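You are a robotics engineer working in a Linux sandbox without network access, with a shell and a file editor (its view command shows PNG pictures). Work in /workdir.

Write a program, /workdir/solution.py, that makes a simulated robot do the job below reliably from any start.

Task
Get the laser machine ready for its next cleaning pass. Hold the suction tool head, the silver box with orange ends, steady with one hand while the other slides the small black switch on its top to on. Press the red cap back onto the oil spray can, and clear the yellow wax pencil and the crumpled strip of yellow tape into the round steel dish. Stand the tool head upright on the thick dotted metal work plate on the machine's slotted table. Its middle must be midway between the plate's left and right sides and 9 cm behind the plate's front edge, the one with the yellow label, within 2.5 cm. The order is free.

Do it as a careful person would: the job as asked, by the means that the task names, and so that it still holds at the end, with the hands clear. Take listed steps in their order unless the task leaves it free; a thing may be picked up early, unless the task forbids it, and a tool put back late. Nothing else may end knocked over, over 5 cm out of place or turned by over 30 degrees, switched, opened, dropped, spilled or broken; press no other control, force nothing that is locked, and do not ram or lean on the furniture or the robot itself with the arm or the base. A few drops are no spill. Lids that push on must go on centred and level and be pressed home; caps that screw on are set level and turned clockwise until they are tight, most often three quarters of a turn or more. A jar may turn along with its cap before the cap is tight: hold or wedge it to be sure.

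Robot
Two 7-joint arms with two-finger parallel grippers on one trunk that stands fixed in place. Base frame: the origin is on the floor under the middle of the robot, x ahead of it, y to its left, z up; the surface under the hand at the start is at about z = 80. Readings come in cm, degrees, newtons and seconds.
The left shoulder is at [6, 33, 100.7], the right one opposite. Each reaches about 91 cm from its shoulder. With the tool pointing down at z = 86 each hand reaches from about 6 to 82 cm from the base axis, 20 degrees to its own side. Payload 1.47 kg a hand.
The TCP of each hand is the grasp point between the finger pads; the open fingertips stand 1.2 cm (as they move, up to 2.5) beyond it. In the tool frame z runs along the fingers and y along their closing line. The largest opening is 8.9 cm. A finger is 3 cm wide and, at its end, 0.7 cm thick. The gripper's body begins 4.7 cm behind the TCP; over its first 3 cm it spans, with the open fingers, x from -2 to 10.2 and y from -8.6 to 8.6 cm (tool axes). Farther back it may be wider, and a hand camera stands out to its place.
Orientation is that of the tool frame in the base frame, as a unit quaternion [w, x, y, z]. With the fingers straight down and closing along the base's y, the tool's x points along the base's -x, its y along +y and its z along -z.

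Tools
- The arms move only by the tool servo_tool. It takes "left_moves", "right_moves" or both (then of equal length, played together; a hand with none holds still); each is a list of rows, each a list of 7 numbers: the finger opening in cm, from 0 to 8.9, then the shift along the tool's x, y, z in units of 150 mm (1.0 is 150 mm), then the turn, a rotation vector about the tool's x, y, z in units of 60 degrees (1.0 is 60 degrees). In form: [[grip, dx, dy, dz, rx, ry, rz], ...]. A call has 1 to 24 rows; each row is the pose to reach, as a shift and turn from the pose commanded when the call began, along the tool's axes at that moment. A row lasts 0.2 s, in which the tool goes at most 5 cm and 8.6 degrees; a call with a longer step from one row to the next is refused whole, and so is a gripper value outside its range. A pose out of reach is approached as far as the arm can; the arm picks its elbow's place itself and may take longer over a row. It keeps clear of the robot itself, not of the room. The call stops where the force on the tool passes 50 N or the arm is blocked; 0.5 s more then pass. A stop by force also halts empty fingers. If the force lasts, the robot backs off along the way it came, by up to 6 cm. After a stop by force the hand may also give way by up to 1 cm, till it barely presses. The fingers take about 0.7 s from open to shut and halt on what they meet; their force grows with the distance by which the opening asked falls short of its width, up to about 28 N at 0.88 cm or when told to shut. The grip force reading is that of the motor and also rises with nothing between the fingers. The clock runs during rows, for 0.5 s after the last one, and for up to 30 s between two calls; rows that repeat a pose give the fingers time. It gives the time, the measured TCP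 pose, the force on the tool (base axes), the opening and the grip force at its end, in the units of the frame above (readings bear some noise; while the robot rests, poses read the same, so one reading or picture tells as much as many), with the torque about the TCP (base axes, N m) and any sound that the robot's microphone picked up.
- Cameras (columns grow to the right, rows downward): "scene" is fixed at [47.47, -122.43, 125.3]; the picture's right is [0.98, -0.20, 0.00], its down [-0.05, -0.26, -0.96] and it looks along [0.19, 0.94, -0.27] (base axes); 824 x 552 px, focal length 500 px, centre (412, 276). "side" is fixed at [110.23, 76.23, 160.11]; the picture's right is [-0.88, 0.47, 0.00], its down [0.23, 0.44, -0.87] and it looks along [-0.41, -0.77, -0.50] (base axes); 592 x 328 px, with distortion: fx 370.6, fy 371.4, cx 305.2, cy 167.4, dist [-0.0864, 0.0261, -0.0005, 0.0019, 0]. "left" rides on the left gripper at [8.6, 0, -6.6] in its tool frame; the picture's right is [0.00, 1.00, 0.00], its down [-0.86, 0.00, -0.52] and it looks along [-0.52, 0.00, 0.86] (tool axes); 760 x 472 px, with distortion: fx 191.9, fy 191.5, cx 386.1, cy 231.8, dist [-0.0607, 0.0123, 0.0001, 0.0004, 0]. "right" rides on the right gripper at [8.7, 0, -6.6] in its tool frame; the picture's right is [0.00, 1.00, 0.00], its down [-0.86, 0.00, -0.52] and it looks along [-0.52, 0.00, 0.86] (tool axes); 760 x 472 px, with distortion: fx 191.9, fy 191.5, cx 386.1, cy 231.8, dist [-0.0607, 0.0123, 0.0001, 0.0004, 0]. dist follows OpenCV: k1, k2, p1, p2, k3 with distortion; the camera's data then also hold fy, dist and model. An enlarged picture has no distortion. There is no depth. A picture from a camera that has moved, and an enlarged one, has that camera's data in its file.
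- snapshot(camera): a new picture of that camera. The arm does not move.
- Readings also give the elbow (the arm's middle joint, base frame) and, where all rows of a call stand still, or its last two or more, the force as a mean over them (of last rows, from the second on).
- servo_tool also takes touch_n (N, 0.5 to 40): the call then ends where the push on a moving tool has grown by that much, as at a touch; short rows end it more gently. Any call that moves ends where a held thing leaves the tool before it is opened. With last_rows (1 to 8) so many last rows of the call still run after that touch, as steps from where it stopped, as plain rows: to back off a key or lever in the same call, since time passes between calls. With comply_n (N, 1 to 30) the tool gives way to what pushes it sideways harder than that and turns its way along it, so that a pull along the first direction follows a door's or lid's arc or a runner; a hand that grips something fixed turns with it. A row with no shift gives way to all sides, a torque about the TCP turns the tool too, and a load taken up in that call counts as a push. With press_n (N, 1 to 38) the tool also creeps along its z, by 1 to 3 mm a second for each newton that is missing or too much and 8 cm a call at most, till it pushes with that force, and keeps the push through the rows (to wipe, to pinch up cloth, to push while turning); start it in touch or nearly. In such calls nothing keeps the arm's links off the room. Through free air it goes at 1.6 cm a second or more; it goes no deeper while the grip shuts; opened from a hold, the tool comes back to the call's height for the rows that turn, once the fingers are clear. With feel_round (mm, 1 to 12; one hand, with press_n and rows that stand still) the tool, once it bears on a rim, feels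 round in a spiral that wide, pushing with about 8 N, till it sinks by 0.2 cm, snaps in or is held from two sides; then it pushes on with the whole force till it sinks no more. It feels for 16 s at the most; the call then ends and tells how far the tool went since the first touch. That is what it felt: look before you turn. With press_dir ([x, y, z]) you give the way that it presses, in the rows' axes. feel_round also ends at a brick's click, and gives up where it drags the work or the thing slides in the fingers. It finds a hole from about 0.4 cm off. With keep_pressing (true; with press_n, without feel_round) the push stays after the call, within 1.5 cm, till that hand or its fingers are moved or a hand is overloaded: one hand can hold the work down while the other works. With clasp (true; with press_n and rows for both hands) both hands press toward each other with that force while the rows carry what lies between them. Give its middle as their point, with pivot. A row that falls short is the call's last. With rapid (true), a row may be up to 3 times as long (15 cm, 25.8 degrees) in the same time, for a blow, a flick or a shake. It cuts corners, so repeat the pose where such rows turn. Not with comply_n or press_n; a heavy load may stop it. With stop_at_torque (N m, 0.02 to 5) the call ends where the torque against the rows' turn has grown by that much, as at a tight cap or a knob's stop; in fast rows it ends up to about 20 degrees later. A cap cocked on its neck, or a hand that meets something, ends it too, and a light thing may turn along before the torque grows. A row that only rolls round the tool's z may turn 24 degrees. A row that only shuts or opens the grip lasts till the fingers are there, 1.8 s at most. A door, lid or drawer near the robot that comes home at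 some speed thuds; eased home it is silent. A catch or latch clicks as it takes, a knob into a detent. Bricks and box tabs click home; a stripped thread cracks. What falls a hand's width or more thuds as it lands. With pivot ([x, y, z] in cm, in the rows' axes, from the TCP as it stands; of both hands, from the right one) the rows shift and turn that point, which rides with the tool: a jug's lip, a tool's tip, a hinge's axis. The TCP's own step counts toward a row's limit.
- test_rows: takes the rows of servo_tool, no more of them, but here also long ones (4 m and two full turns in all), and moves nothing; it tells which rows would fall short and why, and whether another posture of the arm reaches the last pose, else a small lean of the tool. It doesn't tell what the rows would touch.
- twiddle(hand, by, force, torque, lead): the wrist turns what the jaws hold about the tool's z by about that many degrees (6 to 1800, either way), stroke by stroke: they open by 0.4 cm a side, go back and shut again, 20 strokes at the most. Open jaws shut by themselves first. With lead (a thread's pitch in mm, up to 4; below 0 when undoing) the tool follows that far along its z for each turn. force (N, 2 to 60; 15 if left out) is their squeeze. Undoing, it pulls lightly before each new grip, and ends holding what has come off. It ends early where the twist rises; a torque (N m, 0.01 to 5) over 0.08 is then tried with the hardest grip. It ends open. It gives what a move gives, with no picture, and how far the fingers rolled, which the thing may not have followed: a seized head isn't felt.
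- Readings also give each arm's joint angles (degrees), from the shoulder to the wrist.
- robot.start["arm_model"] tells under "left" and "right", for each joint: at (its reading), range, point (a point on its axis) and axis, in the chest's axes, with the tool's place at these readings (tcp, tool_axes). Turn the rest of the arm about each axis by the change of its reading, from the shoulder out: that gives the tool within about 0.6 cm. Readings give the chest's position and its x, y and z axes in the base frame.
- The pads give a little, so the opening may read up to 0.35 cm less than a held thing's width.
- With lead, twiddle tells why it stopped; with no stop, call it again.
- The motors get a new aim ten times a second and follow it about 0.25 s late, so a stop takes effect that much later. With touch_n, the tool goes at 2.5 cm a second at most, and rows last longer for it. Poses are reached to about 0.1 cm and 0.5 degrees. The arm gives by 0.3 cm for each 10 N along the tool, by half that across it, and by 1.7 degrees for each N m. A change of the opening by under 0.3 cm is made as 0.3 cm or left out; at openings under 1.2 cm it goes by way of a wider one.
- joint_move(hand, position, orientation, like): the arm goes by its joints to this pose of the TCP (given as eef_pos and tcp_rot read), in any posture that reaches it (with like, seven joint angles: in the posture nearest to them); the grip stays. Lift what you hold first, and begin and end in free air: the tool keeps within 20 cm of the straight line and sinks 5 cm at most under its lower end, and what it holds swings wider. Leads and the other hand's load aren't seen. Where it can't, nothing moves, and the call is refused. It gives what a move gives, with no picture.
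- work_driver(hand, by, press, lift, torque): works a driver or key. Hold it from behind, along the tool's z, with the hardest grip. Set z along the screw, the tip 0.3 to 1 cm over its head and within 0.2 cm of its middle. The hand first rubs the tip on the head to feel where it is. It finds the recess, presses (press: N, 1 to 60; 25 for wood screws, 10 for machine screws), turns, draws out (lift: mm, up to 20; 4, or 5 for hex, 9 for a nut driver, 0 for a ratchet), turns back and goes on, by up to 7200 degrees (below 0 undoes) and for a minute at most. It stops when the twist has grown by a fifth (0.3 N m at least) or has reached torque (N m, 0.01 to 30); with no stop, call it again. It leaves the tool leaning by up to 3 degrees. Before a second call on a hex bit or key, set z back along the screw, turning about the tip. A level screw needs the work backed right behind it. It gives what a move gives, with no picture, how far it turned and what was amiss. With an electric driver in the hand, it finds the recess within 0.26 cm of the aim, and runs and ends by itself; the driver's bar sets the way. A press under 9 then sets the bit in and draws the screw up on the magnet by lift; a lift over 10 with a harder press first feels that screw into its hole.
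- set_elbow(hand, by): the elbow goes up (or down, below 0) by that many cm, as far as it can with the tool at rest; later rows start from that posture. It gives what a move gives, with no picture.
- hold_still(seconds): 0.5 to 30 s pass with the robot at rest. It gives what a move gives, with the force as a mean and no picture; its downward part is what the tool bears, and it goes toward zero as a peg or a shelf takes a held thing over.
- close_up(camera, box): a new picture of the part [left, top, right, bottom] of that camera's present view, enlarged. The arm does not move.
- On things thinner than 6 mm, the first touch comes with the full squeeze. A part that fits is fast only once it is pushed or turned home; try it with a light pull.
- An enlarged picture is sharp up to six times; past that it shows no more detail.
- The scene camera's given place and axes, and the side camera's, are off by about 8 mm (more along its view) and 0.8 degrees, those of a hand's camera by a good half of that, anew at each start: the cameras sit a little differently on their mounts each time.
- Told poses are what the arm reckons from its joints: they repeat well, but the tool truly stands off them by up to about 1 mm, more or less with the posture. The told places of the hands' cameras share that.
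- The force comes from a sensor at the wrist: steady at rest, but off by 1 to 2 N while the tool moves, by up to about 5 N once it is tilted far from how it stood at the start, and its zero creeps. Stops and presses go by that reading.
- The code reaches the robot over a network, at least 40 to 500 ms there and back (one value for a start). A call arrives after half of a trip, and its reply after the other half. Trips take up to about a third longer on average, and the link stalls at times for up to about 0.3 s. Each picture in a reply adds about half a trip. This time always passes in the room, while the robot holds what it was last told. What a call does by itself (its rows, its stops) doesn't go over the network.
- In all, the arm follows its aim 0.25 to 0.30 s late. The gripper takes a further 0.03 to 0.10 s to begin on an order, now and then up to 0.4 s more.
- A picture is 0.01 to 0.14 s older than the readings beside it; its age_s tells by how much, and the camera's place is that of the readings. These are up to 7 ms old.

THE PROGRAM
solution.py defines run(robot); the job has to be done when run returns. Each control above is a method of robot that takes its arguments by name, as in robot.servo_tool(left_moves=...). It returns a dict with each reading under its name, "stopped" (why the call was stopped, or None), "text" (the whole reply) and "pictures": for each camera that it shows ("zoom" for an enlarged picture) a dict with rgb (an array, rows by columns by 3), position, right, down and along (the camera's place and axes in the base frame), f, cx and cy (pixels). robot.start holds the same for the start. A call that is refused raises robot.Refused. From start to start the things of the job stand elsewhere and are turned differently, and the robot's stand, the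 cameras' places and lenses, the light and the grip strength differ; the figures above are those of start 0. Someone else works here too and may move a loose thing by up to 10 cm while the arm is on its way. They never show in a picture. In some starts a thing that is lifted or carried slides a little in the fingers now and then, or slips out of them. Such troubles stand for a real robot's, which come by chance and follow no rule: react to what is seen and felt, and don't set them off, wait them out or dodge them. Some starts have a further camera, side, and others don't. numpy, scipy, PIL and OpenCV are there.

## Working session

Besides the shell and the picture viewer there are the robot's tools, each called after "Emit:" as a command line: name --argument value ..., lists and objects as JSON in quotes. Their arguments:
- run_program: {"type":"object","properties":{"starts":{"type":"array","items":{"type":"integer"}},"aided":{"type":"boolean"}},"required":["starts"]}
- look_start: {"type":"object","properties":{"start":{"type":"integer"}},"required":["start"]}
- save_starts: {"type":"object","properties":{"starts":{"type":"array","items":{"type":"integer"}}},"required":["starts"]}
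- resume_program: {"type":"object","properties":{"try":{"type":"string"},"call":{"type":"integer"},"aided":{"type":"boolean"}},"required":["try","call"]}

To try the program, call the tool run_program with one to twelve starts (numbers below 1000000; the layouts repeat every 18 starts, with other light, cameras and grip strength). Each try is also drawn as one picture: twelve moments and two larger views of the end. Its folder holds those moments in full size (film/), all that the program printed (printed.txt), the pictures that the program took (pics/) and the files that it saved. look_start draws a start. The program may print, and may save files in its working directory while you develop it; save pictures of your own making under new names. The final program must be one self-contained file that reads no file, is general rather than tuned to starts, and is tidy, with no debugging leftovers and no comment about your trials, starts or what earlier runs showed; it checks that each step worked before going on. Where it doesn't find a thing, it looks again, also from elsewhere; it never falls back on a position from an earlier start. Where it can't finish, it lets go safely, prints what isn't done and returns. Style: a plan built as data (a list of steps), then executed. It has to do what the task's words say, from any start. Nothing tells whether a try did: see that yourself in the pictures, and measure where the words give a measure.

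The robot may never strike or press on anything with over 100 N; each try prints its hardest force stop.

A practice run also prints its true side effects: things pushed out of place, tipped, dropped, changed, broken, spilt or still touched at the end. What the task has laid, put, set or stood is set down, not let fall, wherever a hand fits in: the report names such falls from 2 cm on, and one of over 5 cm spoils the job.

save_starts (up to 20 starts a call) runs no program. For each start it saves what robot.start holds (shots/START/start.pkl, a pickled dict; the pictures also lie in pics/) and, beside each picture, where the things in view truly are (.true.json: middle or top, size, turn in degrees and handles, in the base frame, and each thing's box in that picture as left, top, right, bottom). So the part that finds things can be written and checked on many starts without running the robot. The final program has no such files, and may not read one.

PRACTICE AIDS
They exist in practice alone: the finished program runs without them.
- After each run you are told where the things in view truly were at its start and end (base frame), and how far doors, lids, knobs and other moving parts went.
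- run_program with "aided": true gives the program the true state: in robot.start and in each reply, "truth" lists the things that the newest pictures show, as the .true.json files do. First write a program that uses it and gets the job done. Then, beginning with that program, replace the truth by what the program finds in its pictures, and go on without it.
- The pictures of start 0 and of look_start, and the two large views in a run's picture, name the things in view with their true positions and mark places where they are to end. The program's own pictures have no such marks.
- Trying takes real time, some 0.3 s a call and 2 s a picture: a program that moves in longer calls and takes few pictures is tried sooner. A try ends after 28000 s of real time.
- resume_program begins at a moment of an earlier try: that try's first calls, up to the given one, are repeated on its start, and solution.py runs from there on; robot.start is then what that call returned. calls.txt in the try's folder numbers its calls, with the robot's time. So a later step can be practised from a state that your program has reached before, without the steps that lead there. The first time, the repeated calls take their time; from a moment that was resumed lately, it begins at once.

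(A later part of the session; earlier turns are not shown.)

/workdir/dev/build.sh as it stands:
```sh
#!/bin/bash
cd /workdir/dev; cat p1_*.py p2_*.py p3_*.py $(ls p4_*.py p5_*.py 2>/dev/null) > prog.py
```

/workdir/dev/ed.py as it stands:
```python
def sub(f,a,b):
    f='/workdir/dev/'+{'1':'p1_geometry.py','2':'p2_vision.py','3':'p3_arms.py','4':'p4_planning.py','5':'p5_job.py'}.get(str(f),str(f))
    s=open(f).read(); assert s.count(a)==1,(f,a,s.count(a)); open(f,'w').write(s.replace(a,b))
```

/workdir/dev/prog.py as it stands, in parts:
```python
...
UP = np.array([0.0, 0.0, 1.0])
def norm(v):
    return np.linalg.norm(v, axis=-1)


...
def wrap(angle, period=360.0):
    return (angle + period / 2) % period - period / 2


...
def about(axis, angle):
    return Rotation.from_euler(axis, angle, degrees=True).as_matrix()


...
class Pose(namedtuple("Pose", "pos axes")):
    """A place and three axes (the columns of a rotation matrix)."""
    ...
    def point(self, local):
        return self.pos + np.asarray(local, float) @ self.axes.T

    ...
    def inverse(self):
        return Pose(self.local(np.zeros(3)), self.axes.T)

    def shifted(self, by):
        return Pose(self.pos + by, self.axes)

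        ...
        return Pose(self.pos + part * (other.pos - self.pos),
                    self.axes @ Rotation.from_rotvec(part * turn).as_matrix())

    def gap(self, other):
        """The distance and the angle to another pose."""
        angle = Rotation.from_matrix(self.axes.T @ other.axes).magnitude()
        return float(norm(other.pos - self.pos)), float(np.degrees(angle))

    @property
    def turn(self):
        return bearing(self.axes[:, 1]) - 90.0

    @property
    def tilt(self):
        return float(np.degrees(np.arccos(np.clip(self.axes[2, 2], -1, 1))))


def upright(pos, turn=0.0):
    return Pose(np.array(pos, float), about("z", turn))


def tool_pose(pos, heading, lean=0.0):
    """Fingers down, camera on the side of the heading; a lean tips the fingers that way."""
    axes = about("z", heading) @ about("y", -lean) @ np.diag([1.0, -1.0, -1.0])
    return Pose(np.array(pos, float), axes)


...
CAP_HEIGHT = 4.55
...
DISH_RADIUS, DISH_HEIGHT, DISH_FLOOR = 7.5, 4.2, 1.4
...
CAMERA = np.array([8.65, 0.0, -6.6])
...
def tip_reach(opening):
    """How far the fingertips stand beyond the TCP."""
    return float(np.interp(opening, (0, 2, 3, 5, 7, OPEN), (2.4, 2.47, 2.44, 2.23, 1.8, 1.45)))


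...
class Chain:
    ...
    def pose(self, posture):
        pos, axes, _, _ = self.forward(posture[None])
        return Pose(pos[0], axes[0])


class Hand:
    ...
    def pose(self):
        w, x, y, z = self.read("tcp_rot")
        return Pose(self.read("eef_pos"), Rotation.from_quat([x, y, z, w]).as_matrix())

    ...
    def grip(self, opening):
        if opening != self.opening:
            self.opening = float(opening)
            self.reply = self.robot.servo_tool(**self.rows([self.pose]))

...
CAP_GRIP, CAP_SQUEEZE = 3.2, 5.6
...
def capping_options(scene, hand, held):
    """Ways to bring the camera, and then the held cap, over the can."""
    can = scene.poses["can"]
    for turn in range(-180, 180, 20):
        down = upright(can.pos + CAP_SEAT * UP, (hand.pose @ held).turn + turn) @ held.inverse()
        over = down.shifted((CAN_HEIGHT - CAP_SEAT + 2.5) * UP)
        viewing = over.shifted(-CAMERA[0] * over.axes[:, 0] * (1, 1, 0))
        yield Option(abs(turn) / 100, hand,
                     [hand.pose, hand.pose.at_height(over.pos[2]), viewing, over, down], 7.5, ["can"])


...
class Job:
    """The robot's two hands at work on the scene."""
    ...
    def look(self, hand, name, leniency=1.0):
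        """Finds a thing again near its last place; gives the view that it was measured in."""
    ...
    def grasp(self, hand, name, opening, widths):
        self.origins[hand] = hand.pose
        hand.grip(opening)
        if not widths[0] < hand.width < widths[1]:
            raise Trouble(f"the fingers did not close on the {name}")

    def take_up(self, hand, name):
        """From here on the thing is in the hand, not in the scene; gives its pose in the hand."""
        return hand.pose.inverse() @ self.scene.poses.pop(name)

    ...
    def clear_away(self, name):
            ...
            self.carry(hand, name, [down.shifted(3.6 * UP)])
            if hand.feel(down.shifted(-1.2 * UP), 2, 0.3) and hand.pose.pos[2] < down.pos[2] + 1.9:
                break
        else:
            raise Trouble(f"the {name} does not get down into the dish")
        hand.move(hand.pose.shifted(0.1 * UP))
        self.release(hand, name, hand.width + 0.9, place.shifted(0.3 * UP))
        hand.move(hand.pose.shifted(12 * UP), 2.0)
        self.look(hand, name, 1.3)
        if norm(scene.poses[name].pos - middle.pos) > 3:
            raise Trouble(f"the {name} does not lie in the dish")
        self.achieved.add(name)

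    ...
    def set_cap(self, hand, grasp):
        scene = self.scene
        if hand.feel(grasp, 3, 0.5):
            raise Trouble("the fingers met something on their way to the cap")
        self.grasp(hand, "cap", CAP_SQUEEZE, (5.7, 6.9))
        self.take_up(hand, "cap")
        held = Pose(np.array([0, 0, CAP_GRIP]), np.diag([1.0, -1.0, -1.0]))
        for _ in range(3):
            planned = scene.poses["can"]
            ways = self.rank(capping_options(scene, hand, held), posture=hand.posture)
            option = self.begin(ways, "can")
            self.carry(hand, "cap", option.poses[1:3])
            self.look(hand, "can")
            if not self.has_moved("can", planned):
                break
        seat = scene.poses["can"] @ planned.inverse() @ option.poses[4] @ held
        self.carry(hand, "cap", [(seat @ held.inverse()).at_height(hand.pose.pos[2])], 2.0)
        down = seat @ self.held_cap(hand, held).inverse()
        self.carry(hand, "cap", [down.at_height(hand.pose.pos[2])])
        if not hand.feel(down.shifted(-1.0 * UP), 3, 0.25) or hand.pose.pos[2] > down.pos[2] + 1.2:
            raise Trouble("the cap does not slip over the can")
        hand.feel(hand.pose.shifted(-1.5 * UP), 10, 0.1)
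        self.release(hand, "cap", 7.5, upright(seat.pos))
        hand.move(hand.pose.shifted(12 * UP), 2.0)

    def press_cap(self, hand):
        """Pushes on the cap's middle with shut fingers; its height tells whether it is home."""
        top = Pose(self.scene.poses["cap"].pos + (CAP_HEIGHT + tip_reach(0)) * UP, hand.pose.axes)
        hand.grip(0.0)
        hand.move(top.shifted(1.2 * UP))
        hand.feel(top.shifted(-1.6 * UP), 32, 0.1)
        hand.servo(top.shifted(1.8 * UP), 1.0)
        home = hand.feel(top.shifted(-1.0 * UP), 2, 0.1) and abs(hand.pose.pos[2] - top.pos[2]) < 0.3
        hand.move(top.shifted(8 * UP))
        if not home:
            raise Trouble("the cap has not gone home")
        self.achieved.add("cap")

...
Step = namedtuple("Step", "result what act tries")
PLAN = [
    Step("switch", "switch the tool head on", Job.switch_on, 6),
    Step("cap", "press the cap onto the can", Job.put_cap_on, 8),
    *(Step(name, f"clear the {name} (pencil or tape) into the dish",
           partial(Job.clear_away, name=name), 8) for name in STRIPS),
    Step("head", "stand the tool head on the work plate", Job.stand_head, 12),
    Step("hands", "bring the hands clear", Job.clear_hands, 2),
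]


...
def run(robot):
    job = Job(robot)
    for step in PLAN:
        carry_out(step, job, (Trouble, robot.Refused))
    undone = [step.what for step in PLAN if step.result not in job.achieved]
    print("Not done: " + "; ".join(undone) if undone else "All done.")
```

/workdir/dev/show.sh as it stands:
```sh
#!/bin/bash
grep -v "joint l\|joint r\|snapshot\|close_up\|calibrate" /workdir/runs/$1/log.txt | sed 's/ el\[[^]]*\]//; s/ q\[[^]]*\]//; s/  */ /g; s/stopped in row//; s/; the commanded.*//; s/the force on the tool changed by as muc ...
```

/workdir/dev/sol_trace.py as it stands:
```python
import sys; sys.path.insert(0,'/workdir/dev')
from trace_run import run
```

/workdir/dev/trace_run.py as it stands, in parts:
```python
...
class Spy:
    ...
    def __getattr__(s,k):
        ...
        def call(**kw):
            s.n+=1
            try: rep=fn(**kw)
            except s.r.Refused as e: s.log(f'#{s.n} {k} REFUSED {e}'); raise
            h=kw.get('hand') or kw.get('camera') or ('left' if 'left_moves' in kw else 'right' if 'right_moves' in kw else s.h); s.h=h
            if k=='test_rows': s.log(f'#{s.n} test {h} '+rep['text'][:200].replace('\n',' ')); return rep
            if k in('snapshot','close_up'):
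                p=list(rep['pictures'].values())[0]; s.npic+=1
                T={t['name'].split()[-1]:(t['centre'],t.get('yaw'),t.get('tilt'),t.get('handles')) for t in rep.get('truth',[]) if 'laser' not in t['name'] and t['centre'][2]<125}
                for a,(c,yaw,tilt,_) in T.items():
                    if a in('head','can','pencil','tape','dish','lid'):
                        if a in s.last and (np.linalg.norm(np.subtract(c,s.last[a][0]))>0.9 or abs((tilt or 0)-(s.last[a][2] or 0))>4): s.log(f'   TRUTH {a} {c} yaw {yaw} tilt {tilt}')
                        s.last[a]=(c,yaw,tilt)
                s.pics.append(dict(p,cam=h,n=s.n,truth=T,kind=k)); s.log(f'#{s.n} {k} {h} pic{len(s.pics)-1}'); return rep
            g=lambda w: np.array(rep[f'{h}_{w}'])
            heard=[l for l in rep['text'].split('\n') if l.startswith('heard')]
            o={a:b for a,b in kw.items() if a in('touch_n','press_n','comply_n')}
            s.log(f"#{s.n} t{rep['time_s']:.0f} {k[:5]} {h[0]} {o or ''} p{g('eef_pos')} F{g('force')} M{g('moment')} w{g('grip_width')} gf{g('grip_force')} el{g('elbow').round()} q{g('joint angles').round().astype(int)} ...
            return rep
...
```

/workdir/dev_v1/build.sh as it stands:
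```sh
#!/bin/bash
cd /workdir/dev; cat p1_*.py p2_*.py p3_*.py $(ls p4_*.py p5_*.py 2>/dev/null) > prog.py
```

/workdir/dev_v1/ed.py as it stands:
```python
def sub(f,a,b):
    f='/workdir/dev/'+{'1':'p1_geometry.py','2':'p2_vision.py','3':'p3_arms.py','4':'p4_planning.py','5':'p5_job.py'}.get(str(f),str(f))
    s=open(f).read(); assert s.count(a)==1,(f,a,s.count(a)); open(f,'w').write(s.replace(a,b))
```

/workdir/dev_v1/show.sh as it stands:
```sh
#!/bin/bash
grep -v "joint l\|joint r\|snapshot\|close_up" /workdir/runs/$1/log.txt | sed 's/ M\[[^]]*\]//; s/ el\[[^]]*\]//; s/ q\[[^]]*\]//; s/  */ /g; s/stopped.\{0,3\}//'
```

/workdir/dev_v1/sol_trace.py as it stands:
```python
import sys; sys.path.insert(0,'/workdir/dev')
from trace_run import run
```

```bash
cd /workdir && python - <<'EOF'
import sys; sys.path.insert(0,'dev')
from ed import sub
sub(1,"""    @property
    def tilt(self):""","""    @property
    def heading(self):
        \"\"\"Of a tool that leans no more than about its closing line: the side of its camera.\"\"\"
        return self.turn + 180.0

    @property
    def tilt(self):""")
sub(4,"""        viewing = over.shifted(-CAMERA[0] * over.axes[:, 0] * (1, 1, 0))
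""","""        viewing = over.shifted(about("z", over.heading) @ (-CAMERA[0], 0, 0))
""")
sub(5,"""        self.take_up(hand, "cap")
        held = Pose(np.array([0, 0, CAP_GRIP]), np.diag([1.0, -1.0, -1.0]))
""","""        held = grasp.inverse() @ upright(scene.poses.pop("cap").pos, grasp.heading)
""")
sub(5,"""        top = Pose(self.scene.poses["cap"].pos + (CAP_HEIGHT + tip_reach(0)) * UP, hand.pose.axes)
        hand.grip(0.0)
""","""        top = tool_pose(self.scene.poses["cap"].pos + (CAP_HEIGHT + tip_reach(0)) * UP,
                        hand.pose.heading)
        hand.grip(0.0)
""")
sub(5,"""        self.look(hand, name, 1.3)
        if norm(scene.poses[name].pos - middle.pos) > 3:
""","""        self.look(hand, name, 1.3)
        self.look(hand, "dish", 1.3)
        if norm(scene.poses[name].pos - scene.poses["dish"].pos - (DISH_FLOOR + 0.6) * UP) > 3:
""")
sub(5,"""PLAN = [
    Step("switch",""","""WORK = [
    Step("switch",""")
sub(5,"""    Step("hands", "bring the hands clear", Job.clear_hands, 2),
]
""","""]
FINISH = Step("hands", "bring the hands clear", Job.clear_hands, 2)
PLAN = [*WORK, *WORK, FINISH]  # what was blocked in the first round may be free in the second
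""")
sub(5,"for step in PLAN if step.result not in","for step in (*WORK, FINISH) if step.result not in")
sub(5,"Job.switch_on, 6)","Job.switch_on, 4)")
sub(5,"Job.put_cap_on, 8)","Job.put_cap_on, 6)")
sub(5,"name=name), 8)","name=name), 5)")
sub(5,"Job.stand_head, 12)","Job.stand_head, 8)")
EOF
bash dev/build.sh; python - <<'EOF'
import sys; sys.path.insert(0,'/workdir/dev')
from prog import *
for h,l in ((0,0),(40,-15),(-120,60)):
    p=tool_pose((0,0,0),h,l); print(wrap(p.heading),p.point(CAMERA).round(1))
EOF
cat > solution.py <<'EOF'
import sys; sys.path.insert(0,'/workdir/dev')
import prog, trace_run
def run(robot):
    old=getattr(prog.pick_options,'orig',prog.pick_options)
    def picks(scene,hands,name,target):
        for o in old(scene,hands,name,target):
            if name!='cap' or o.poses[3].tilt<170: yield o
    picks.orig=old; prog.pick_options=picks
    trace_run.run(robot,done=('switch','head'))
EOF
```

```text
0.0 [8.6 0.  6.6]
40.0 [7.7 6.5 4.1]
-120.0 [ 0.7  1.2 10.8]
```

Emit:
run_program --starts '[25,26]' --aided true

```text
start 25: the program ran to its end; ended at 215 s after 112 calls; force stops 0; side effects: none; picture: runs/024_start25/film.png
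truly, at the start (base frame, cm): suction tool head middle [53.9, -21.0, 89.7], turned -90.0 degrees; tool head switch middle [53.7, -28.8, 92.8], slid to 0.0 (shut 0.0, open 0.9); penetrating oil can middle [20.0, 31.6, 88.1], turned -121.0 degrees; wax pencil middle [18.3, -12.4, 80.4], turned -178.0 degrees; steel parts dish middle [35.3, 4.0, 82.1], turned 136.0 degrees; crumpled tape middle [25.0, -32.7, 80.2], turned -74.0 degrees; metal work plate middle [98.6, -13.2, 92.0], turned -90.0 degrees; lid middle [27.0, 22.3, 82.3], turned -90.0 degrees; sooty test piece middle [51.5, 7.3, 80.4], turned -102.0 degrees; rusty test piece middle [55.0, 15.3, 80.4], turned -82.0 degrees
truly, at the end (base frame, cm): suction tool head middle [53.9, -21.0, 89.7], turned -90.0 degrees; tool head switch middle [53.7, -28.8, 92.8], slid to 0.0 (shut 0.0, open 0.9); penetrating oil can middle [19.9, 31.5, 88.1], turned -120.0 degrees; wax pencil middle [35.2, 4.2, 81.8], turned -170.0 degrees; steel parts dish middle [35.3, 4.0, 82.1], turned 136.0 degrees; crumpled tape middle [35.4, 4.0, 82.3], turned -39.0 degrees; metal work plate middle [98.6, -13.2, 92.0], turned -90.0 degrees; lid middle [19.9, 31.5, 95.3], turned 150.0 degrees; park key middle [47.8, 53.5, 88.1], slid to -0.0 (shut 0.0, open 0.4); stop key middle [47.8, 63.5, 88.1], slid to -0.0 (shut 0.0, open 0.4); load key middle [47.8, 47.0, 88.1], slid to -0.0 (shut 0.0, open 0.4); start key middle [47.8, 70.0, 88.1], slid to -0.0 (shut 0.0, open 0.4); table in key middle [52.4, 58.5, 88.1], slid to -0.0 (shut 0.0, open 0.4); head down key middle [52.4, 54.2, 88.1], slid to -0.0 (shut 0.0, open 0.4); table out key middle [52.4, 62.8, 88.1], slid to -0.0 (shut 0.0, open 0.4); head up key middle [52.4, 49.9,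 88.1], slid to -0.0 (shut 0.0, open 0.4)
truly, parts that move: tool head switch slides from 0 (shut) to 9 (open) mm: 0 at the start, 0 to 0 on the way, 0 at the end; chuck turn key slides from 0 (shut) to 4 (open) mm: -0 at the start, -0 to -0 on the way, -0 at the end; load key slides from 0 (shut) to 4 (open) mm: -0 at the start, -0 to -0 on the way, -0 at the end; power dial turns from 0 (shut) to 120 (open) degrees: 60 at the start, 60 to 60 on the way, 60 at the end; head up key slides from 0 (shut) to 4 (open) mm: -0 at the start, -0 to -0 on the way, -0 at the end; emergency stop slides from 0 (shut) to 7 (open) mm: 0 at the start, 0 to 0 on the way, 0 at the end; park key slides from 0 (shut) to 4 (open) mm: -0 at the start, -0 to -0 on the way, -0 at the end; head down key slides from 0 (shut) to 4 (open) mm: -0 at the start, -0 to -0 on the way, -0 at the end
All done.

start 26: the program ran to its end; ended at 197 s after 112 calls; force stops 0; side effects: none; picture: runs/024_start26/film.png
truly, at the start (base frame, cm): suction tool head middle [55.3, -2.9, 89.7], turned -90.0 degrees; tool head switch middle [55.0, -10.7, 92.8], slid to 0.0 (shut 0.0, open 0.9); penetrating oil can middle [28.8, 47.7, 88.1], turned -37.0 degrees; wax pencil middle [24.2, -1.6, 80.4], turned 179.0 degrees; steel parts dish middle [29.2, 18.6, 82.1], turned 4.0 degrees; crumpled tape middle [37.3, -40.5, 80.2], turned -64.0 degrees; metal work plate middle [98.6, -3.2, 92.0], turned -90.0 degrees; lid middle [27.0, 36.0, 82.3], turned -90.0 degrees; sooty test piece middle [51.5, 21.0, 80.4], turned -102.0 degrees; rusty test piece middle [55.0, 29.0, 80.4], turned -82.0 degrees
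truly, at the end (base frame, cm): suction tool head middle [55.3, -2.9, 89.7], turned -90.0 degrees; tool head switch middle [55.0, -10.7, 92.8], slid to 0.0 (shut 0.0, open 0.9); penetrating oil can middle [28.8, 47.7, 88.1], turned -37.0 degrees; wax pencil middle [29.2, 18.6, 82.7], turned 170.0 degrees; steel parts dish middle [29.2, 18.6, 82.1], turned 4.0 degrees; crumpled tape middle [29.2, 18.7, 82.1], turned -61.0 degrees; metal work plate middle [98.6, -3.2, 92.0], turned -90.0 degrees; lid middle [28.8, 47.7, 95.3], turned -90.0 degrees; load key middle [47.8, 57.0, 88.1], slid to -0.0 (shut 0.0, open 0.4); park key middle [47.8, 63.5, 88.1], slid to -0.0 (shut 0.0, open 0.4); head up key middle [52.4, 59.9, 88.1], slid to -0.0 (shut 0.0, open 0.4); chuck turn key middle [52.4, 55.6, 88.1], slid to -0.0 (shut 0.0, open 0.4); head down key middle [52.4, 64.2, 88.1], slid to -0.0 (shut 0.0, open 0.4); table in key middle [52.4, 68.5, 88.1], slid to -0.0 (shut 0.0, open 0.4)
truly, parts that move: tool head switch slides from 0 (shut) to 9 (open) mm: 0 at the start, 0 to 0 on the way, 0 at the end; chuck turn key slides from 0 (shut) to 4 (open) mm: -0 at the start, -0 to -0 on the way, -0 at the end; emergency stop slides from 0 (shut) to 7 (open) mm: 0 at the start, 0 to 0 on the way, 0 at the end; load key slides from 0 (shut) to 4 (open) mm: -0 at the start, -0 to -0 on the way, -0 at the end; head up key slides from 0 (shut) to 4 (open) mm: -0 at the start, -0 to -0 on the way, -0 at the end; park key slides from 0 (shut) to 4 (open) mm: -0 at the start, -0 to -0 on the way, -0 at the end; power dial turns from 0 (shut) to 120 (open) degrees: 60 at the start, 60 to 60 on the way, 60 at the end; head down key slides from 0 (shut) to 4 (open) mm: -0 at the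 start, -0 to -0 on the way, -0 at the end
All done.
```

```bash
cd /workdir && cp solution_v022.py solution.py; for r in 024_start25 024_start26; do bash dev/show.sh $r | grep "begin\|locate \|held_cap\|zoom\|T3\|T10\|T2 \|snap" | grep -v "n1[0-9]\|strip" | cut -c1-150 | head -24; done
```

```text
 > begin left of 8 lean 15 [ 27. 22. 111.] [27. 22. 95.] [27. 22. 90.] [27. 22. 83.] [ 27. 22. 111.] [ 20. 32. 105.] hd 1
 > locate cap n1 1.51 [27.07 22.4 80. ] 0.0
 > locate cap n1 1.13 [27. 22.37 80. ] 0.0
#36 t87 l T3 p[27.08 22.41 83.22] F[0.6 0.1 0.3] M[-0.01 0.08 0. ] w8.88 gf0.0 
 > begin left of 7 lean 15 [27. 22. 83.] [ 27. 22. 102.] [ 27. 37. 102.] [ 20. 32. 102.] [20. 32. 96.] hd -140
 > locate can n1 0.51 [20.07 31.57 80. ] 0.0
 > polish can zoom 0.35 [20.04 31.57 80. ] 0.0
 > locate_held_cap 1.43 [20.18 31.67 98.51] -139.9 shift [-0.24 0. -0.12]
#47 t108 l T3 p[19.93 31.44 96.29] F[1.2 0.1 0.5] M[0.05 0.11 0.05] w6.59 gf27.8  23 : touch
#48 t110 l T10 p[19.94 31.44 96.28] F[0.6 0.2 1. ] M[0.08 0.09 0.05] w6.59 gf28.0  7 : touch
 > locate cap n1 1.51 [20.08 31.5 93. ] 0.0
#54 t123 l T32 p[ 20.13 31.52 100. ] F[ 1.3 -0.8 1.1] M[0.04 0.06 0. ] w0.0 gf21.8 ['heard: snap']  24 : touch
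#56 t128 l T2 p[ 20.05 31.48 100. ] F[0.5 0. 0.4] M[0.02 0.08 0.01] w0.0 gf22.3  17 : touch
 > begin right of 8 lean 0 [ 18. -12. 111.] [ 18. -12. 94.] [ 18. -12. 89.] [ 18. -12. 82.] [ 18. -12. 111.] [ 35. 4. 105.] hd 85
#71 t154 r T2 p[ 18.38 -12.54 82.45] F[-0.5 -0.3 0.6] M[-0.01 -0.06 0. ] w3.49 gf0.0  12 : touch
 > begin right of 8 lean 0 [ 18. -13. 83.] [ 18. -13. 88.] [35. 4. 88.] [35. 4. 84.] hd 100
 > locate dish n1 0.40 [35.23 3.97 80. ] 0.0
#79 t166 r T2 p[35.24 4.04 84.05] F[-0.1 -0.1 -0.1] M[ 0.02 -0.01 0.01] w0.84 gf27.8  14 : touch
 > locate dish n1 0.53 [35.27 4. 80. ] 0.0
 > begin right of 8 lean 25 [ 25. -33. 111.] [ 25. -33. 94.] [ 25. -33. 89.] [ 25. -33. 82.] [ 25. -33. 111.] [ 35. 4. 105.] hd 157
#95 t189 r T2 p[ 24.89 -32.71 82.86] F[0.1 0.1 0.6] M[0.01 0.05 0.01] w3.51 gf0.3  11 : touch
 > begin right of 8 lean 25 [ 25. -33. 83.] [ 25. -33. 88.] [35. 4. 88.] [35. 4. 84.] hd 140
 > locate dish n1 0.51 [35.27 4.07 80. ] 0.0
#103 t202 r T2 p[35.31 4.03 85.11] F[0.1 0. 0.5] M[0.02 0.02 0. ] w1.4 gf28.0  12 : touch
 > begin left of 6 lean 15 [ 27. 36. 111.] [27. 36. 95.] [27. 36. 90.] [27. 36. 83.] [ 27. 36. 111.] [ 29. 48. 105.] hd -15
 > locate cap n1 1.48 [26.93 36.03 80. ] 0.0
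 > locate cap n1 1.14 [26.97 36.03 80. ] 0.0
#35 t82 l T3 p[27.04 36.06 83.2 ] F[ 0.1 -0.4 0.3] M[0.03 0. 0.01] w8.88 gf0.1 
 > begin left of 8 lean 15 [27. 36. 83.] [ 27. 36. 102.] [ 22. 53. 102.] [ 29. 48. 102.] [29. 48. 96.] hd -40
 > locate can n1 0.55 [28.7 47.8 80. ] 0.0
 > polish can zoom 0.43 [28.72 47.78 80. ] 0.0
 > locate_held_cap 1.51 [28.51 48.02 98.63] -39.9 shift [-0.36 0. -0.12]
#46 t98 l T3 p[29.01 47.56 96.32] F[-1.2 -0.2 0.3] M[ 0.05 -0.07 -0.02] w6.53 gf27.9  22 : touch
#47 t100 l T10 p[29.07 47.53 96.35] F[-1.4 -0.8 1.4] M[ 0.06 -0.01 -0.02] w6.53 gf27.9  7 : touch
 > locate cap n1 1.52 [28.72 47.78 93. ] 0.0
#53 t112 l T32 p[ 28.97 47.96 100.02] F[-5.4 -3.2 29. ] M[0.02 0.15 0.02] w0.0 gf21.7 ['heard: snap'] 
#55 t115 l T2 p[ 28.54 47.64 100.01] F[-0.7 -0.2 0.1] M[ 0.02 -0.09 0. ] w0.0 gf22.3  4 : touch
 > begin right of 8 lean 0 [ 37. -40. 111.] [ 37. -40. 94.] [ 37. -40. 89.] [ 37. -40. 82.] [ 37. -40. 111.] [ 29. 19. 105.] hd 15
#68 t133 r T2 p[ 37.33 -40.75 82.45] F[-0.8 -0.8 0.2] M[ 0.14 -0.1 0.02] w3.55 gf0.1  12 : touch
 > begin right of 8 lean 0 [ 37. -41. 83.] [ 37. -41. 88.] [29. 19. 88.] [29. 19. 84.] hd -60
 > locate dish n1 0.46 [29.27 18.53 80. ] 0.0
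#76 t146 r T2 p[29.28 18.47 84.7 ] F[ 0.1 -0.2 0.1] M[0.01 0. 0.01] w1.41 gf27.7  12 : touch
 > locate dish n1 0.55 [29.2 18.57 80. ] 0.0
 > begin left of 8 lean 0 [ 24. -2. 111.] [24. -2. 94.] [24. -2. 89.] [24. -2. 82.] [ 24. -2. 111.] [ 29. 19. 105.] hd -61
#95 t175 l T2 p[24.24 -1.62 82.47] F[-0.6 -0.3 -0.5] M[ 0.02 -0.09 0. ] w3.47 gf0.1  12 : touch
 > begin left of 8 lean 0 [24. -2. 83.] [24. -2. 88.] [29. 19. 88.] [29. 19. 84.] hd -100
 > locate dish n1 0.46 [29.23 18.67 80. ] 0.0
#103 t185 l T2 p[29.27 18.62 84.92] F[-1. 0.2 3.2] M[ 0.06 -0.08 0.02] w0.83 gf27.7  12 : touch
```

```bash
cd /workdir && for f in runs/01[2-4]*/log.txt runs/02*/log.txt; do echo "$(echo $f | cut -d/ -f2): $(grep "touch_n': 3[0-9]\|touch_n': 10\|heard" $f | sed 's/ el\[.*\] \[.heard/ [heard/; s/ el\[[^]]*\] q\[[^]]*\]//; s/M\[[^]]*\]//; s/stopped in row/row/; s/(\(left\|right\) hand.*//; s/#[0-9]* t[0-9]* //; s/servo . //; s/{.touch_n.: \([0-9]*\)}/T\1/; s/p\[ *[-0-9.]* *[-0-9.]* */z/; s/F\[ *[-0-9.]* *[-0-9.]* */F/; s/ w[0-9.]* gf[0-9.]*//; s/  */ /g' | tr '\n' '|' | cut -c1-170)"; done
```

```text
012_start1: T10 z96.3 ] F0.6] row 7 |T32 z99.91] F28.2] [heard: snap'] |
012_start2: T7 z95.11] F0.6] [heard: click'] |T10 z96.22] F1.4] row 8 |T32 z100.01] F27.8] [heard: snap'] |
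012_start3: T7 z95.13] F-0.2] [heard: click'] |T10 z96.75] F-0.6] [heard: snap'] row 8 |T32 z99.99] F3.2] row 24 |
012_start4: T7 z95.14] F0.2] [heard: click'] row 15 |T10 z96.23] F1.1] row 9 |T32 z99.97] F25.6] [heard: snap'] |
013_start10: T7 z95.13] F0.9] [heard: click'] |T10 z96.24] F1.1] row 7 |T32 z99.99] F2.1] [heard: snap'] row 24 |
013_start11: T7 z95.1 ] F-0.1] [heard: click'] |T10 z96.33] F2. ] row 9 |T32 z100. ] F24. ] [heard: snap'] |
013_start12: T7 z95.09] F1.2] [heard: click'] |T10 z96.22] F0.3] row 8 |T32 z100. ] F27.5] [heard: snap'] |
013_start5: T7 z95.12] F0.8] [heard: click'] |T10 z96.19] F-1.9] [heard: snap'] row 8 |T32 z99.94] F27.6] |
013_start6: T7 z95.08] F0. ] [heard: click'] |T10 z96.18] F-1.3] [heard: snap'] row 8 |T32 z99.96] F27.5] |
013_start7: T7 z95.09] F-0.1] [heard: click'] |T10 z96.25] F1.1] row 7 |T32 z99.93] F29.7] [heard: snap'] |
013_start8: T7 z95.14] F-1.1] [heard: click'] |T10 z96.23] F1.8] row 7 |T32 z99.99] F4. ] [heard: snap'] row 24 |
013_start9: T7 z95.16] F-1.4] [heard: click'] |T10 z96.32] F1.4] row 7 |T32 z99.99] F2.3] [heard: snap'] row 24 |
014_start13: T7 z95.03] F-0.6] [heard: click'] |T10 z96.2 ] F1.5] row 8 |T32 z100.04] F28. ] [heard: snap'] | z112.95] F-0.1] [heard: thud'] row 5 |
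014_start14: T7 z95.23] F-0.5] [heard: click'] |T10 z96.23] F2.2] row 11 |T32 z100.01] F3.5] [heard: snap'] row 24 |
014_start15: T7 z95.09] F-0.2] [heard: click'] row 15 |T10 z96.28] F1.3] row 7 |T32 z100.01] F29.4] [heard: snap'] |
020_start6: 
021_start16: T7 z95.16] F-0.2] [heard: click'] row 15 |T10 z96.23] F0.5] row 8 |T32 z99.96] F26.6] [heard: snap'] |
021_start17: 
021_start18: T7 z95.05] F0.5] [heard: click'] |T10 z96.2 ] F0.5] row 8 |T32 z99.97] F26.3] [heard: snap'] |
021_start19: T7 z95.17] F1.7] [heard: click'] |T10 z96.23] F1.3] row 7 |T32 z100.01] F30.6] [heard: snap'] |
021_start20: T7 z95.15] F0. ] [heard: click'] |T10 z96.31] F1.3] row 8 |T32 z99.96] F27.8] [heard: snap'] |
021_start21: 
021_start22: T7 z95.05] F1.3] [heard: click'] |T10 z96.34] F0.9] row 9 |T32 z99.95] F23.9] [heard: snap'] |
021_start23: T7 z95.04] F0.3] [heard: click'] |T10 z96.37] F1.5] row 8 |T32 z99.98] F27.9] [heard: snap'] |
023_start25: T7 z95.11] F-0.2] [heard: click'] |T10 z96.17] F-1.5] [heard: snap'] row 8 |T32 z99.95] F30.1] |
023_start27: T7 z95.17] F-0.2] [heard: click'] row 15 |T10 z96.38] F1.3] row 7 |T32 z100. ] F4.6] [heard: snap'] row 24 |
024_start25: T10 z96.28] F1. ] row 7 |T32 z100. ] F1.1] [heard: snap'] row 24 |
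024_start26: T10 z96.35] F1.4] row 7 |T32 z100.02] F29. ] [heard: snap'] |
```

```bash
cd /workdir && python - <<'EOF'
import sys; sys.path.insert(0,'dev')
from ed import sub
sub('trace_run.py',"heard=[l for l in rep['text'].split('\\n') if l.startswith('heard')]","heard=[l for l in rep['text'].split('\\n') if l.startswith('heard')]+([repr(rep.get('heard'))] if 'heard' in rep else [])")
EOF
cp dev/sol_trace.py solution.py
```

```text
(no output)
```

Emit:
run_program --starts '[3,9,13,14,29]' --aided true

```text
start 3: the program ran to its end; ended at 624 s after 377 calls; force stops 0; side effects: none; picture: runs/025_start3/film.png
truly, at the start (base frame, cm): suction tool head middle [62.3, 2.6, 89.7], turned -90.0 degrees; tool head switch middle [62.0, -5.2, 92.8], slid to 0.0 (shut 0.0, open 0.9); penetrating oil can middle [37.6, 30.9, 88.1], turned -113.0 degrees; wax pencil middle [40.8, -10.5, 80.4], turned 160.0 degrees; steel parts dish middle [37.1, 6.0, 82.1], turned -157.0 degrees; crumpled tape middle [18.1, -20.6, 80.2], turned -85.0 degrees; metal work plate middle [98.6, -23.2, 92.0], turned -90.0 degrees; load key middle [47.8, 37.0, 88.1], slid to -0.0 (shut 0.0, open 0.4); chuck turn key middle [52.4, 35.6, 88.1], slid to -0.0 (shut 0.0, open 0.4); lid middle [27.0, 32.5, 82.3], turned -90.0 degrees; head up key middle [52.4, 39.9, 88.1], slid to -0.0 (shut 0.0, open 0.4); park key middle [47.8, 43.5, 88.1], slid to -0.0 (shut 0.0, open 0.4); sooty test piece middle [51.5, 17.5, 80.4], turned -102.0 degrees; power dial middle [57.9, 37.5, 88.3], turned to 60.0 degrees (shut 0.0, open 120.0); head down key middle [52.4, 44.2, 88.1], slid to -0.0 (shut 0.0, open 0.4)
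truly, at the end (base frame, cm): suction tool head middle [84.8, -25.7, 103.5], turned -90.0 degrees; tool head switch middle [84.6, -34.4, 106.6], slid to 0.9 (shut 0.0, open 0.9); penetrating oil can middle [37.6, 30.8, 88.1], turned -113.0 degrees; wax pencil middle [37.1, 6.2, 81.8], turned 150.0 degrees; steel parts dish middle [37.1, 6.0, 82.1], turned -157.0 degrees; crumpled tape middle [35.7, 3.8, 83.2], turned -105.0 degrees; metal work plate middle [98.6, -23.2, 92.0], turned -90.0 degrees; lid middle [37.6, 30.8, 95.3], turned -90.0 degrees; start key middle [47.8, 60.0, 88.1], slid to -0.0 (shut 0.0, open 0.4); stop key middle [47.8, 53.5, 88.1], slid to -0.0 (shut 0.0, open 0.4); park key middle [47.8, 43.5, 88.1], slid to -0.0 (shut 0.0, open 0.4); head right key middle [52.4, 57.1, 88.1], slid to -0.0 (shut 0.0, open 0.4); head left key middle [52.4, 61.4, 88.1], slid to -0.0 (shut 0.0, open 0.4); table out key middle [52.4, 52.8, 88.1], slid to -0.0 (shut 0.0, open 0.4); table in key middle [52.4, 48.5, 88.1], slid to -0.0 (shut 0.0, open 0.4); load key middle [47.8, 37.0, 88.1], slid to -0.0 (shut 0.0, open 0.4)
truly, parts that move: tool head switch slides from 0 (shut) to 9 (open) mm: 0 at the start, 0 to 9 on the way, 9 at the end; load key slides from 0 (shut) to 4 (open) mm: -0 at the start, -0 to -0 on the way, -0 at the end; chuck turn key slides from 0 (shut) to 4 (open) mm: -0 at the start, -0 to -0 on the way, -0 at the end; head up key slides from 0 (shut) to 4 (open) mm: -0 at the start, -0 to -0 on the way, -0 at the end; park key slides from 0 (shut) to 4 (open) mm: -0 at the start, -0 to -0 on the way, -0 at the end; power dial turns from 0 (shut) to 120 (open) degrees: 60 at the start, 60 to 60 on the way, 60 at the end; head down key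 slides from 0 (shut) to 4 (open) mm: -0 at the start, -0 to -0 on the way, -0 at the end; emergency stop slides from 0 (shut) to 7 (open) mm: 0 at the start, 0 to 0 on the way, 0 at the end
Trying to clear the second strip (pencil or tape) into the dish: the right hand did not arrive: stopped in row 10 (right hand): the held thing left the tool; the commanded pose is now the measured one
Trying to clear the second strip (pencil or tape) into the dish: the second strip is not to be seen
Trying to clear the second strip (pencil or tape) into the dish: the second strip is not to be seen
Trying to clear the second strip (pencil or tape) into the dish: no hand has a free way to the second strip
Trying to clear the second strip (pencil or tape) into the dish: the second strip is not to be seen
Trying to clear the second strip (pencil or tape) into the dish: the second strip is not to be seen
Trying to clear the second strip (pencil or tape) into the dish: the second strip has moved
Trying to clear the second strip (pencil or tape) into the dish: the second strip has moved
Trying to clear the second strip (pencil or tape) into the dish: no hand has a free way to the second strip
Trying to clear the second strip (pencil or tape) into the dish: the second strip is not to be seen
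Not done: clear the second strip (pencil or tape) into the dish

start 9: the program ran to its end; ended at 286 s after 172 calls; force stops 0; side effects: none; picture: runs/025_start9/film.png
truly, at the start (base frame, cm): suction tool head middle [44.1, -0.3, 89.7], turned -90.0 degrees; tool head switch middle [43.8, -8.1, 92.8], slid to 0.0 (shut 0.0, open 0.9); penetrating oil can middle [32.0, 43.2, 88.1], turned -134.0 degrees; wax pencil middle [23.3, -15.6, 80.4], turned -65.0 degrees; steel parts dish middle [25.9, 8.2, 82.1], turned -129.0 degrees; crumpled tape middle [33.4, -40.1, 80.2], turned 123.0 degrees; metal work plate middle [98.6, -3.2, 92.0], turned -90.0 degrees
truly, at the end (base frame, cm): suction tool head middle [84.8, -6.1, 103.5], turned -90.0 degrees; tool head switch middle [84.6, -14.8, 106.6], slid to 0.9 (shut 0.0, open 0.9); penetrating oil can middle [31.9, 43.2, 88.1], turned -134.0 degrees; wax pencil middle [26.0, 8.2, 81.8], turned -50.0 degrees; steel parts dish middle [25.9, 8.2, 82.1], turned -129.0 degrees; crumpled tape middle [25.7, 8.2, 82.3], turned 121.0 degrees; metal work plate middle [98.6, -3.2, 92.0], turned -90.0 degrees; lid middle [31.9, 43.2, 95.3], turned -90.0 degrees; load key middle [47.8, 57.0, 88.1], slid to -0.0 (shut 0.0, open 0.4); park key middle [47.8, 63.5, 88.1], slid to -0.0 (shut 0.0, open 0.4); stop key middle [47.8, 73.5, 88.1], slid to -0.0 (shut 0.0, open 0.4); head up key middle [52.4, 59.9, 88.1], slid to -0.0 (shut 0.0, open 0.4); chuck turn key middle [52.4, 55.6, 88.1], slid to -0.0 (shut 0.0, open 0.4); head down key middle [52.4, 64.2, 88.1], slid to -0.0 (shut 0.0, open 0.4); table in key middle [52.4, 68.5, 88.1], slid to -0.0 (shut 0.0, open 0.4); start key middle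 [47.8, 80.0, 88.1], slid to -0.0 (shut 0.0, open 0.4)
truly, parts that move: tool head switch slides from 0 (shut) to 9 (open) mm: 0 at the start, 0 to 9 on the way, 9 at the end; chuck turn key slides from 0 (shut) to 4 (open) mm: -0 at the start, -0 to -0 on the way, -0 at the end; emergency stop slides from 0 (shut) to 7 (open) mm: 0 at the start, 0 to 0 on the way, 0 at the end; load key slides from 0 (shut) to 4 (open) mm: -0 at the start, -0 to -0 on the way, -0 at the end; head up key slides from 0 (shut) to 4 (open) mm: -0 at the start, -0 to -0 on the way, -0 at the end; park key slides from 0 (shut) to 4 (open) mm: -0 at the start, -0 to -0 on the way, -0 at the end; power dial turns from 0 (shut) to 120 (open) degrees: 60 at the start, 60 to 60 on the way, 60 at the end; head down key slides from 0 (shut) to 4 (open) mm: -0 at the start, -0 to -0 on the way, -0 at the end
All done.

start 13: the program ran to its end; ended at 260 s after 179 calls; force stops 0; side effects: none; picture: runs/025_start13/film.png
truly, at the start (base frame, cm): suction tool head middle [53.6, -15.4, 89.7], turned -90.0 degrees; tool head switch middle [53.3, -23.2, 92.8], slid to 0.0 (shut 0.0, open 0.9); penetrating oil can middle [47.6, 16.0, 88.1], turned 93.0 degrees; wax pencil middle [28.0, -18.7, 80.4], turned 42.0 degrees; steel parts dish middle [30.8, 4.5, 82.1], turned 176.0 degrees; crumpled tape middle [42.5, -27.7, 80.2], turned -43.0 degrees; metal work plate middle [103.7, -28.2, 92.0], turned -90.0 degrees; load key middle [52.8, 32.0, 88.1], slid to -0.0 (shut 0.0, open 0.4); lid middle [32.0, 30.0, 82.3], turned -90.0 degrees; chuck turn key middle [57.4, 30.6, 88.1], slid to -0.0 (shut 0.0, open 0.4); sooty test piece middle [56.5, 15.0, 80.4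], turned -102.0 degrees; head up key middle [57.4, 34.9, 88.1], slid to -0.0 (shut 0.0, open 0.4)
truly, at the end (base frame, cm): suction tool head middle [90.0, -31.5, 103.5], turned -95.0 degrees; tool head switch middle [89.0, -40.1, 106.6], slid to 0.9 (shut 0.0, open 0.9); penetrating oil can middle [47.7, 16.0, 88.1], turned 93.0 degrees; wax pencil middle [30.9, 4.4, 81.8], turned 50.0 degrees; steel parts dish middle [30.8, 4.5, 82.1], turned 177.0 degrees; crumpled tape middle [30.9, 4.5, 82.3], turned -81.0 degrees; metal work plate middle [103.6, -28.2, 92.0], turned -90.0 degrees; start key middle [52.8, 55.0, 88.1], slid to -0.0 (shut 0.0, open 0.4); stop key middle [52.8, 48.5, 88.1], slid to -0.0 (shut 0.0, open 0.4); head left key middle [57.4, 56.4, 88.1], slid to -0.0 (shut 0.0, open 0.4)
truly, parts that move: tool head switch slides from 0 (shut) to 9 (open) mm: 0 at the start, 0 to 9 on the way, 9 at the end; load key slides from 0 (shut) to 4 (open) mm: -0 at the start, -0 to -0 on the way, -0 at the end; chuck turn key slides from 0 (shut) to 4 (open) mm: -0 at the start, -0 to -0 on the way, -0 at the end; head up key slides from 0 (shut) to 4 (open) mm: -0 at the start, -0 to -0 on the way, -0 at the end; park key slides from 0 (shut) to 4 (open) mm: -0 at the start, -0 to -0 on the way, -0 at the end; power dial turns from 0 (shut) to 120 (open) degrees: 60 at the start, 60 to 60 on the way, 60 at the end; head down key slides from 0 (shut) to 4 (open) mm: -0 at the start, -0 to -0 on the way, -0 at the end; emergency stop slides from 0 (shut) to 7 (open) mm: 0 at the start, 0 to 0 on the way, 0 at the end
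Trying to press the cap onto the can: the cap has not gone home
All done.

start 14: the program ran to its end; ended at 306 s after 173 calls; force stops 0; side effects: none; picture: runs/025_start14/film.png
truly, at the start (base frame, cm): suction tool head middle [52.1, -19.7, 89.7], turned -90.0 degrees; tool head switch middle [51.9, -27.5, 92.8], slid to 0.0 (shut 0.0, open 0.9); penetrating oil can middle [27.3, 45.0, 88.1], turned -61.0 degrees; wax pencil middle [20.8, -4.0, 80.4], turned 5.0 degrees; steel parts dish middle [38.1, 17.5, 82.1], turned 75.0 degrees; crumpled tape middle [30.3, -16.1, 80.2], turned 17.0 degrees; metal work plate middle [98.6, -3.2, 92.0], turned -90.0 degrees
truly, at the end (base frame, cm): suction tool head middle [84.8, -6.1, 103.5], turned -90.0 degrees; tool head switch middle [84.5, -14.8, 106.6], slid to 0.9 (shut 0.0, open 0.9); penetrating oil can middle [27.1, 44.8, 88.1], turned -61.0 degrees; wax pencil middle [38.1, 17.3, 82.6], turned 10.0 degrees; steel parts dish middle [38.1, 17.5, 82.1], turned 75.0 degrees; crumpled tape middle [37.9, 17.4, 82.1], turned 22.0 degrees; metal work plate middle [98.6, -3.2, 92.0], turned -90.0 degrees; lid middle [27.1, 44.8, 95.3], turned -84.0 degrees; load key middle [47.8, 57.0, 88.1], slid to -0.0 (shut 0.0, open 0.4); park key middle [47.8, 63.5, 88.1], slid to -0.0 (shut 0.0, open 0.4); head up key middle [52.4, 59.9, 88.1], slid to -0.0 (shut 0.0, open 0.4); chuck turn key middle [52.4, 55.6, 88.1], slid to -0.0 (shut 0.0, open 0.4)
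truly, parts that move: tool head switch slides from 0 (shut) to 9 (open) mm: 0 at the start, 0 to 9 on the way, 9 at the end; chuck turn key slides from 0 (shut) to 4 (open) mm: -0 at the start, -0 to -0 on the way, -0 at the end; emergency stop slides from 0 (shut) to 7 (open) mm: 0 at the start, 0 to 0 on the way, 0 at the end; load key slides from 0 (shut) to 4 (open) mm: -0 at the start, -0 to -0 on the way, -0 at the end; head up key slides from 0 (shut) to 4 (open) mm: -0 at the start, -0 to -0 on the way, -0 at the end; park key slides from 0 (shut) to 4 (open) mm: -0 at the start, -0 to -0 on the way, -0 at the end; power dial turns from 0 (shut) to 120 (open) degrees: 60 at the start, 60 to 60 on the way, 60 at the end; head down key slides from 0 (shut) to 4 (open) mm: -0 at the start, -0 to -0 on the way, -0 at the end
All done.

start 29: the program ran to its end; ended at 268 s after 172 calls; force stops 0; side effects: none; picture: runs/025_start29/film.png
truly, at the start (base frame, cm): suction tool head middle [54.0, -15.2, 89.7], turned -90.0 degrees; tool head switch middle [53.8, -23.0, 92.8], slid to 0.0 (shut 0.0, open 0.9); penetrating oil can middle [34.2, 10.6, 88.1], turned 15.0 degrees; wax pencil middle [28.8, -41.2, 80.4], turned -152.0 degrees; steel parts dish middle [28.5, -4.5, 82.1], turned -67.0 degrees; crumpled tape middle [22.7, -50.8, 80.2], turned 14.0 degrees; metal work plate middle [98.6, -33.2, 92.0], turned -90.0 degrees; sooty test piece middle [47.3, 4.0, 80.4], turned -102.0 degrees; load key middle [47.8, 27.0, 88.1], slid to -0.0 (shut 0.0, open 0.4); rusty test piece middle [50.8, 12.0, 80.4], turned -82.0 degrees; chuck turn key middle [52.4, 25.6, 88.1], slid to -0.0 (shut 0.0, open 0.4); lid middle [22.8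, 19.0, 82.3], turned -90.0 degrees; head up key middle [52.4, 29.9, 88.1], slid to -0.0 (shut 0.0, open 0.4); power dial middle [57.9, 27.5, 88.3], turned to 60.0 degrees (shut 0.0, open 120.0)
truly, at the end (base frame, cm): suction tool head middle [84.7, -35.8, 103.5], turned -90.0 degrees; tool head switch middle [84.5, -44.5, 106.6], slid to 0.9 (shut 0.0, open 0.9); penetrating oil can middle [34.1, 10.5, 88.1], turned 15.0 degrees; wax pencil middle [28.6, -4.5, 81.8], turned -150.0 degrees; steel parts dish middle [28.5, -4.5, 82.1], turned -66.0 degrees; crumpled tape middle [28.4, -4.6, 82.3], turned 21.0 degrees; metal work plate middle [98.6, -33.2, 92.0], turned -90.0 degrees; start key middle [47.8, 50.0, 88.1], slid to -0.0 (shut 0.0, open 0.4); stop key middle [47.8, 43.5, 88.1], slid to -0.0 (shut 0.0, open 0.4); head left key middle [52.4, 51.4, 88.1], slid to -0.0 (shut 0.0, open 0.4); head right key middle [52.4, 47.1, 88.1], slid to -0.0 (shut 0.0, open 0.4); table out key middle [52.4, 42.8, 88.1], slid to -0.0 (shut 0.0, open 0.4); park key middle [47.8, 33.5, 88.1], slid to -0.0 (shut 0.0, open 0.4)
truly, parts that move: tool head switch slides from 0 (shut) to 9 (open) mm: 0 at the start, 0 to 9 on the way, 9 at the end; load key slides from 0 (shut) to 4 (open) mm: -0 at the start, -0 to -0 on the way, -0 at the end; chuck turn key slides from 0 (shut) to 4 (open) mm: -0 at the start, -0 to -0 on the way, -0 at the end; head up key slides from 0 (shut) to 4 (open) mm: -0 at the start, -0 to -0 on the way, -0 at the end; power dial turns from 0 (shut) to 120 (open) degrees: 60 at the start, 60 to 60 on the way, 60 at the end; park key slides from 0 (shut) to 4 (open) mm: -0 at the start, -0 to -0 on the way, -0 at the end; head down key slides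 from 0 (shut) to 4 (open) mm: -0 at the start, -0 to -0 on the way, -0 at the end; emergency stop slides from 0 (shut) to 7 (open) mm: 0 at the start, 0 to 0 on the way, 0 at the end
All done.
```

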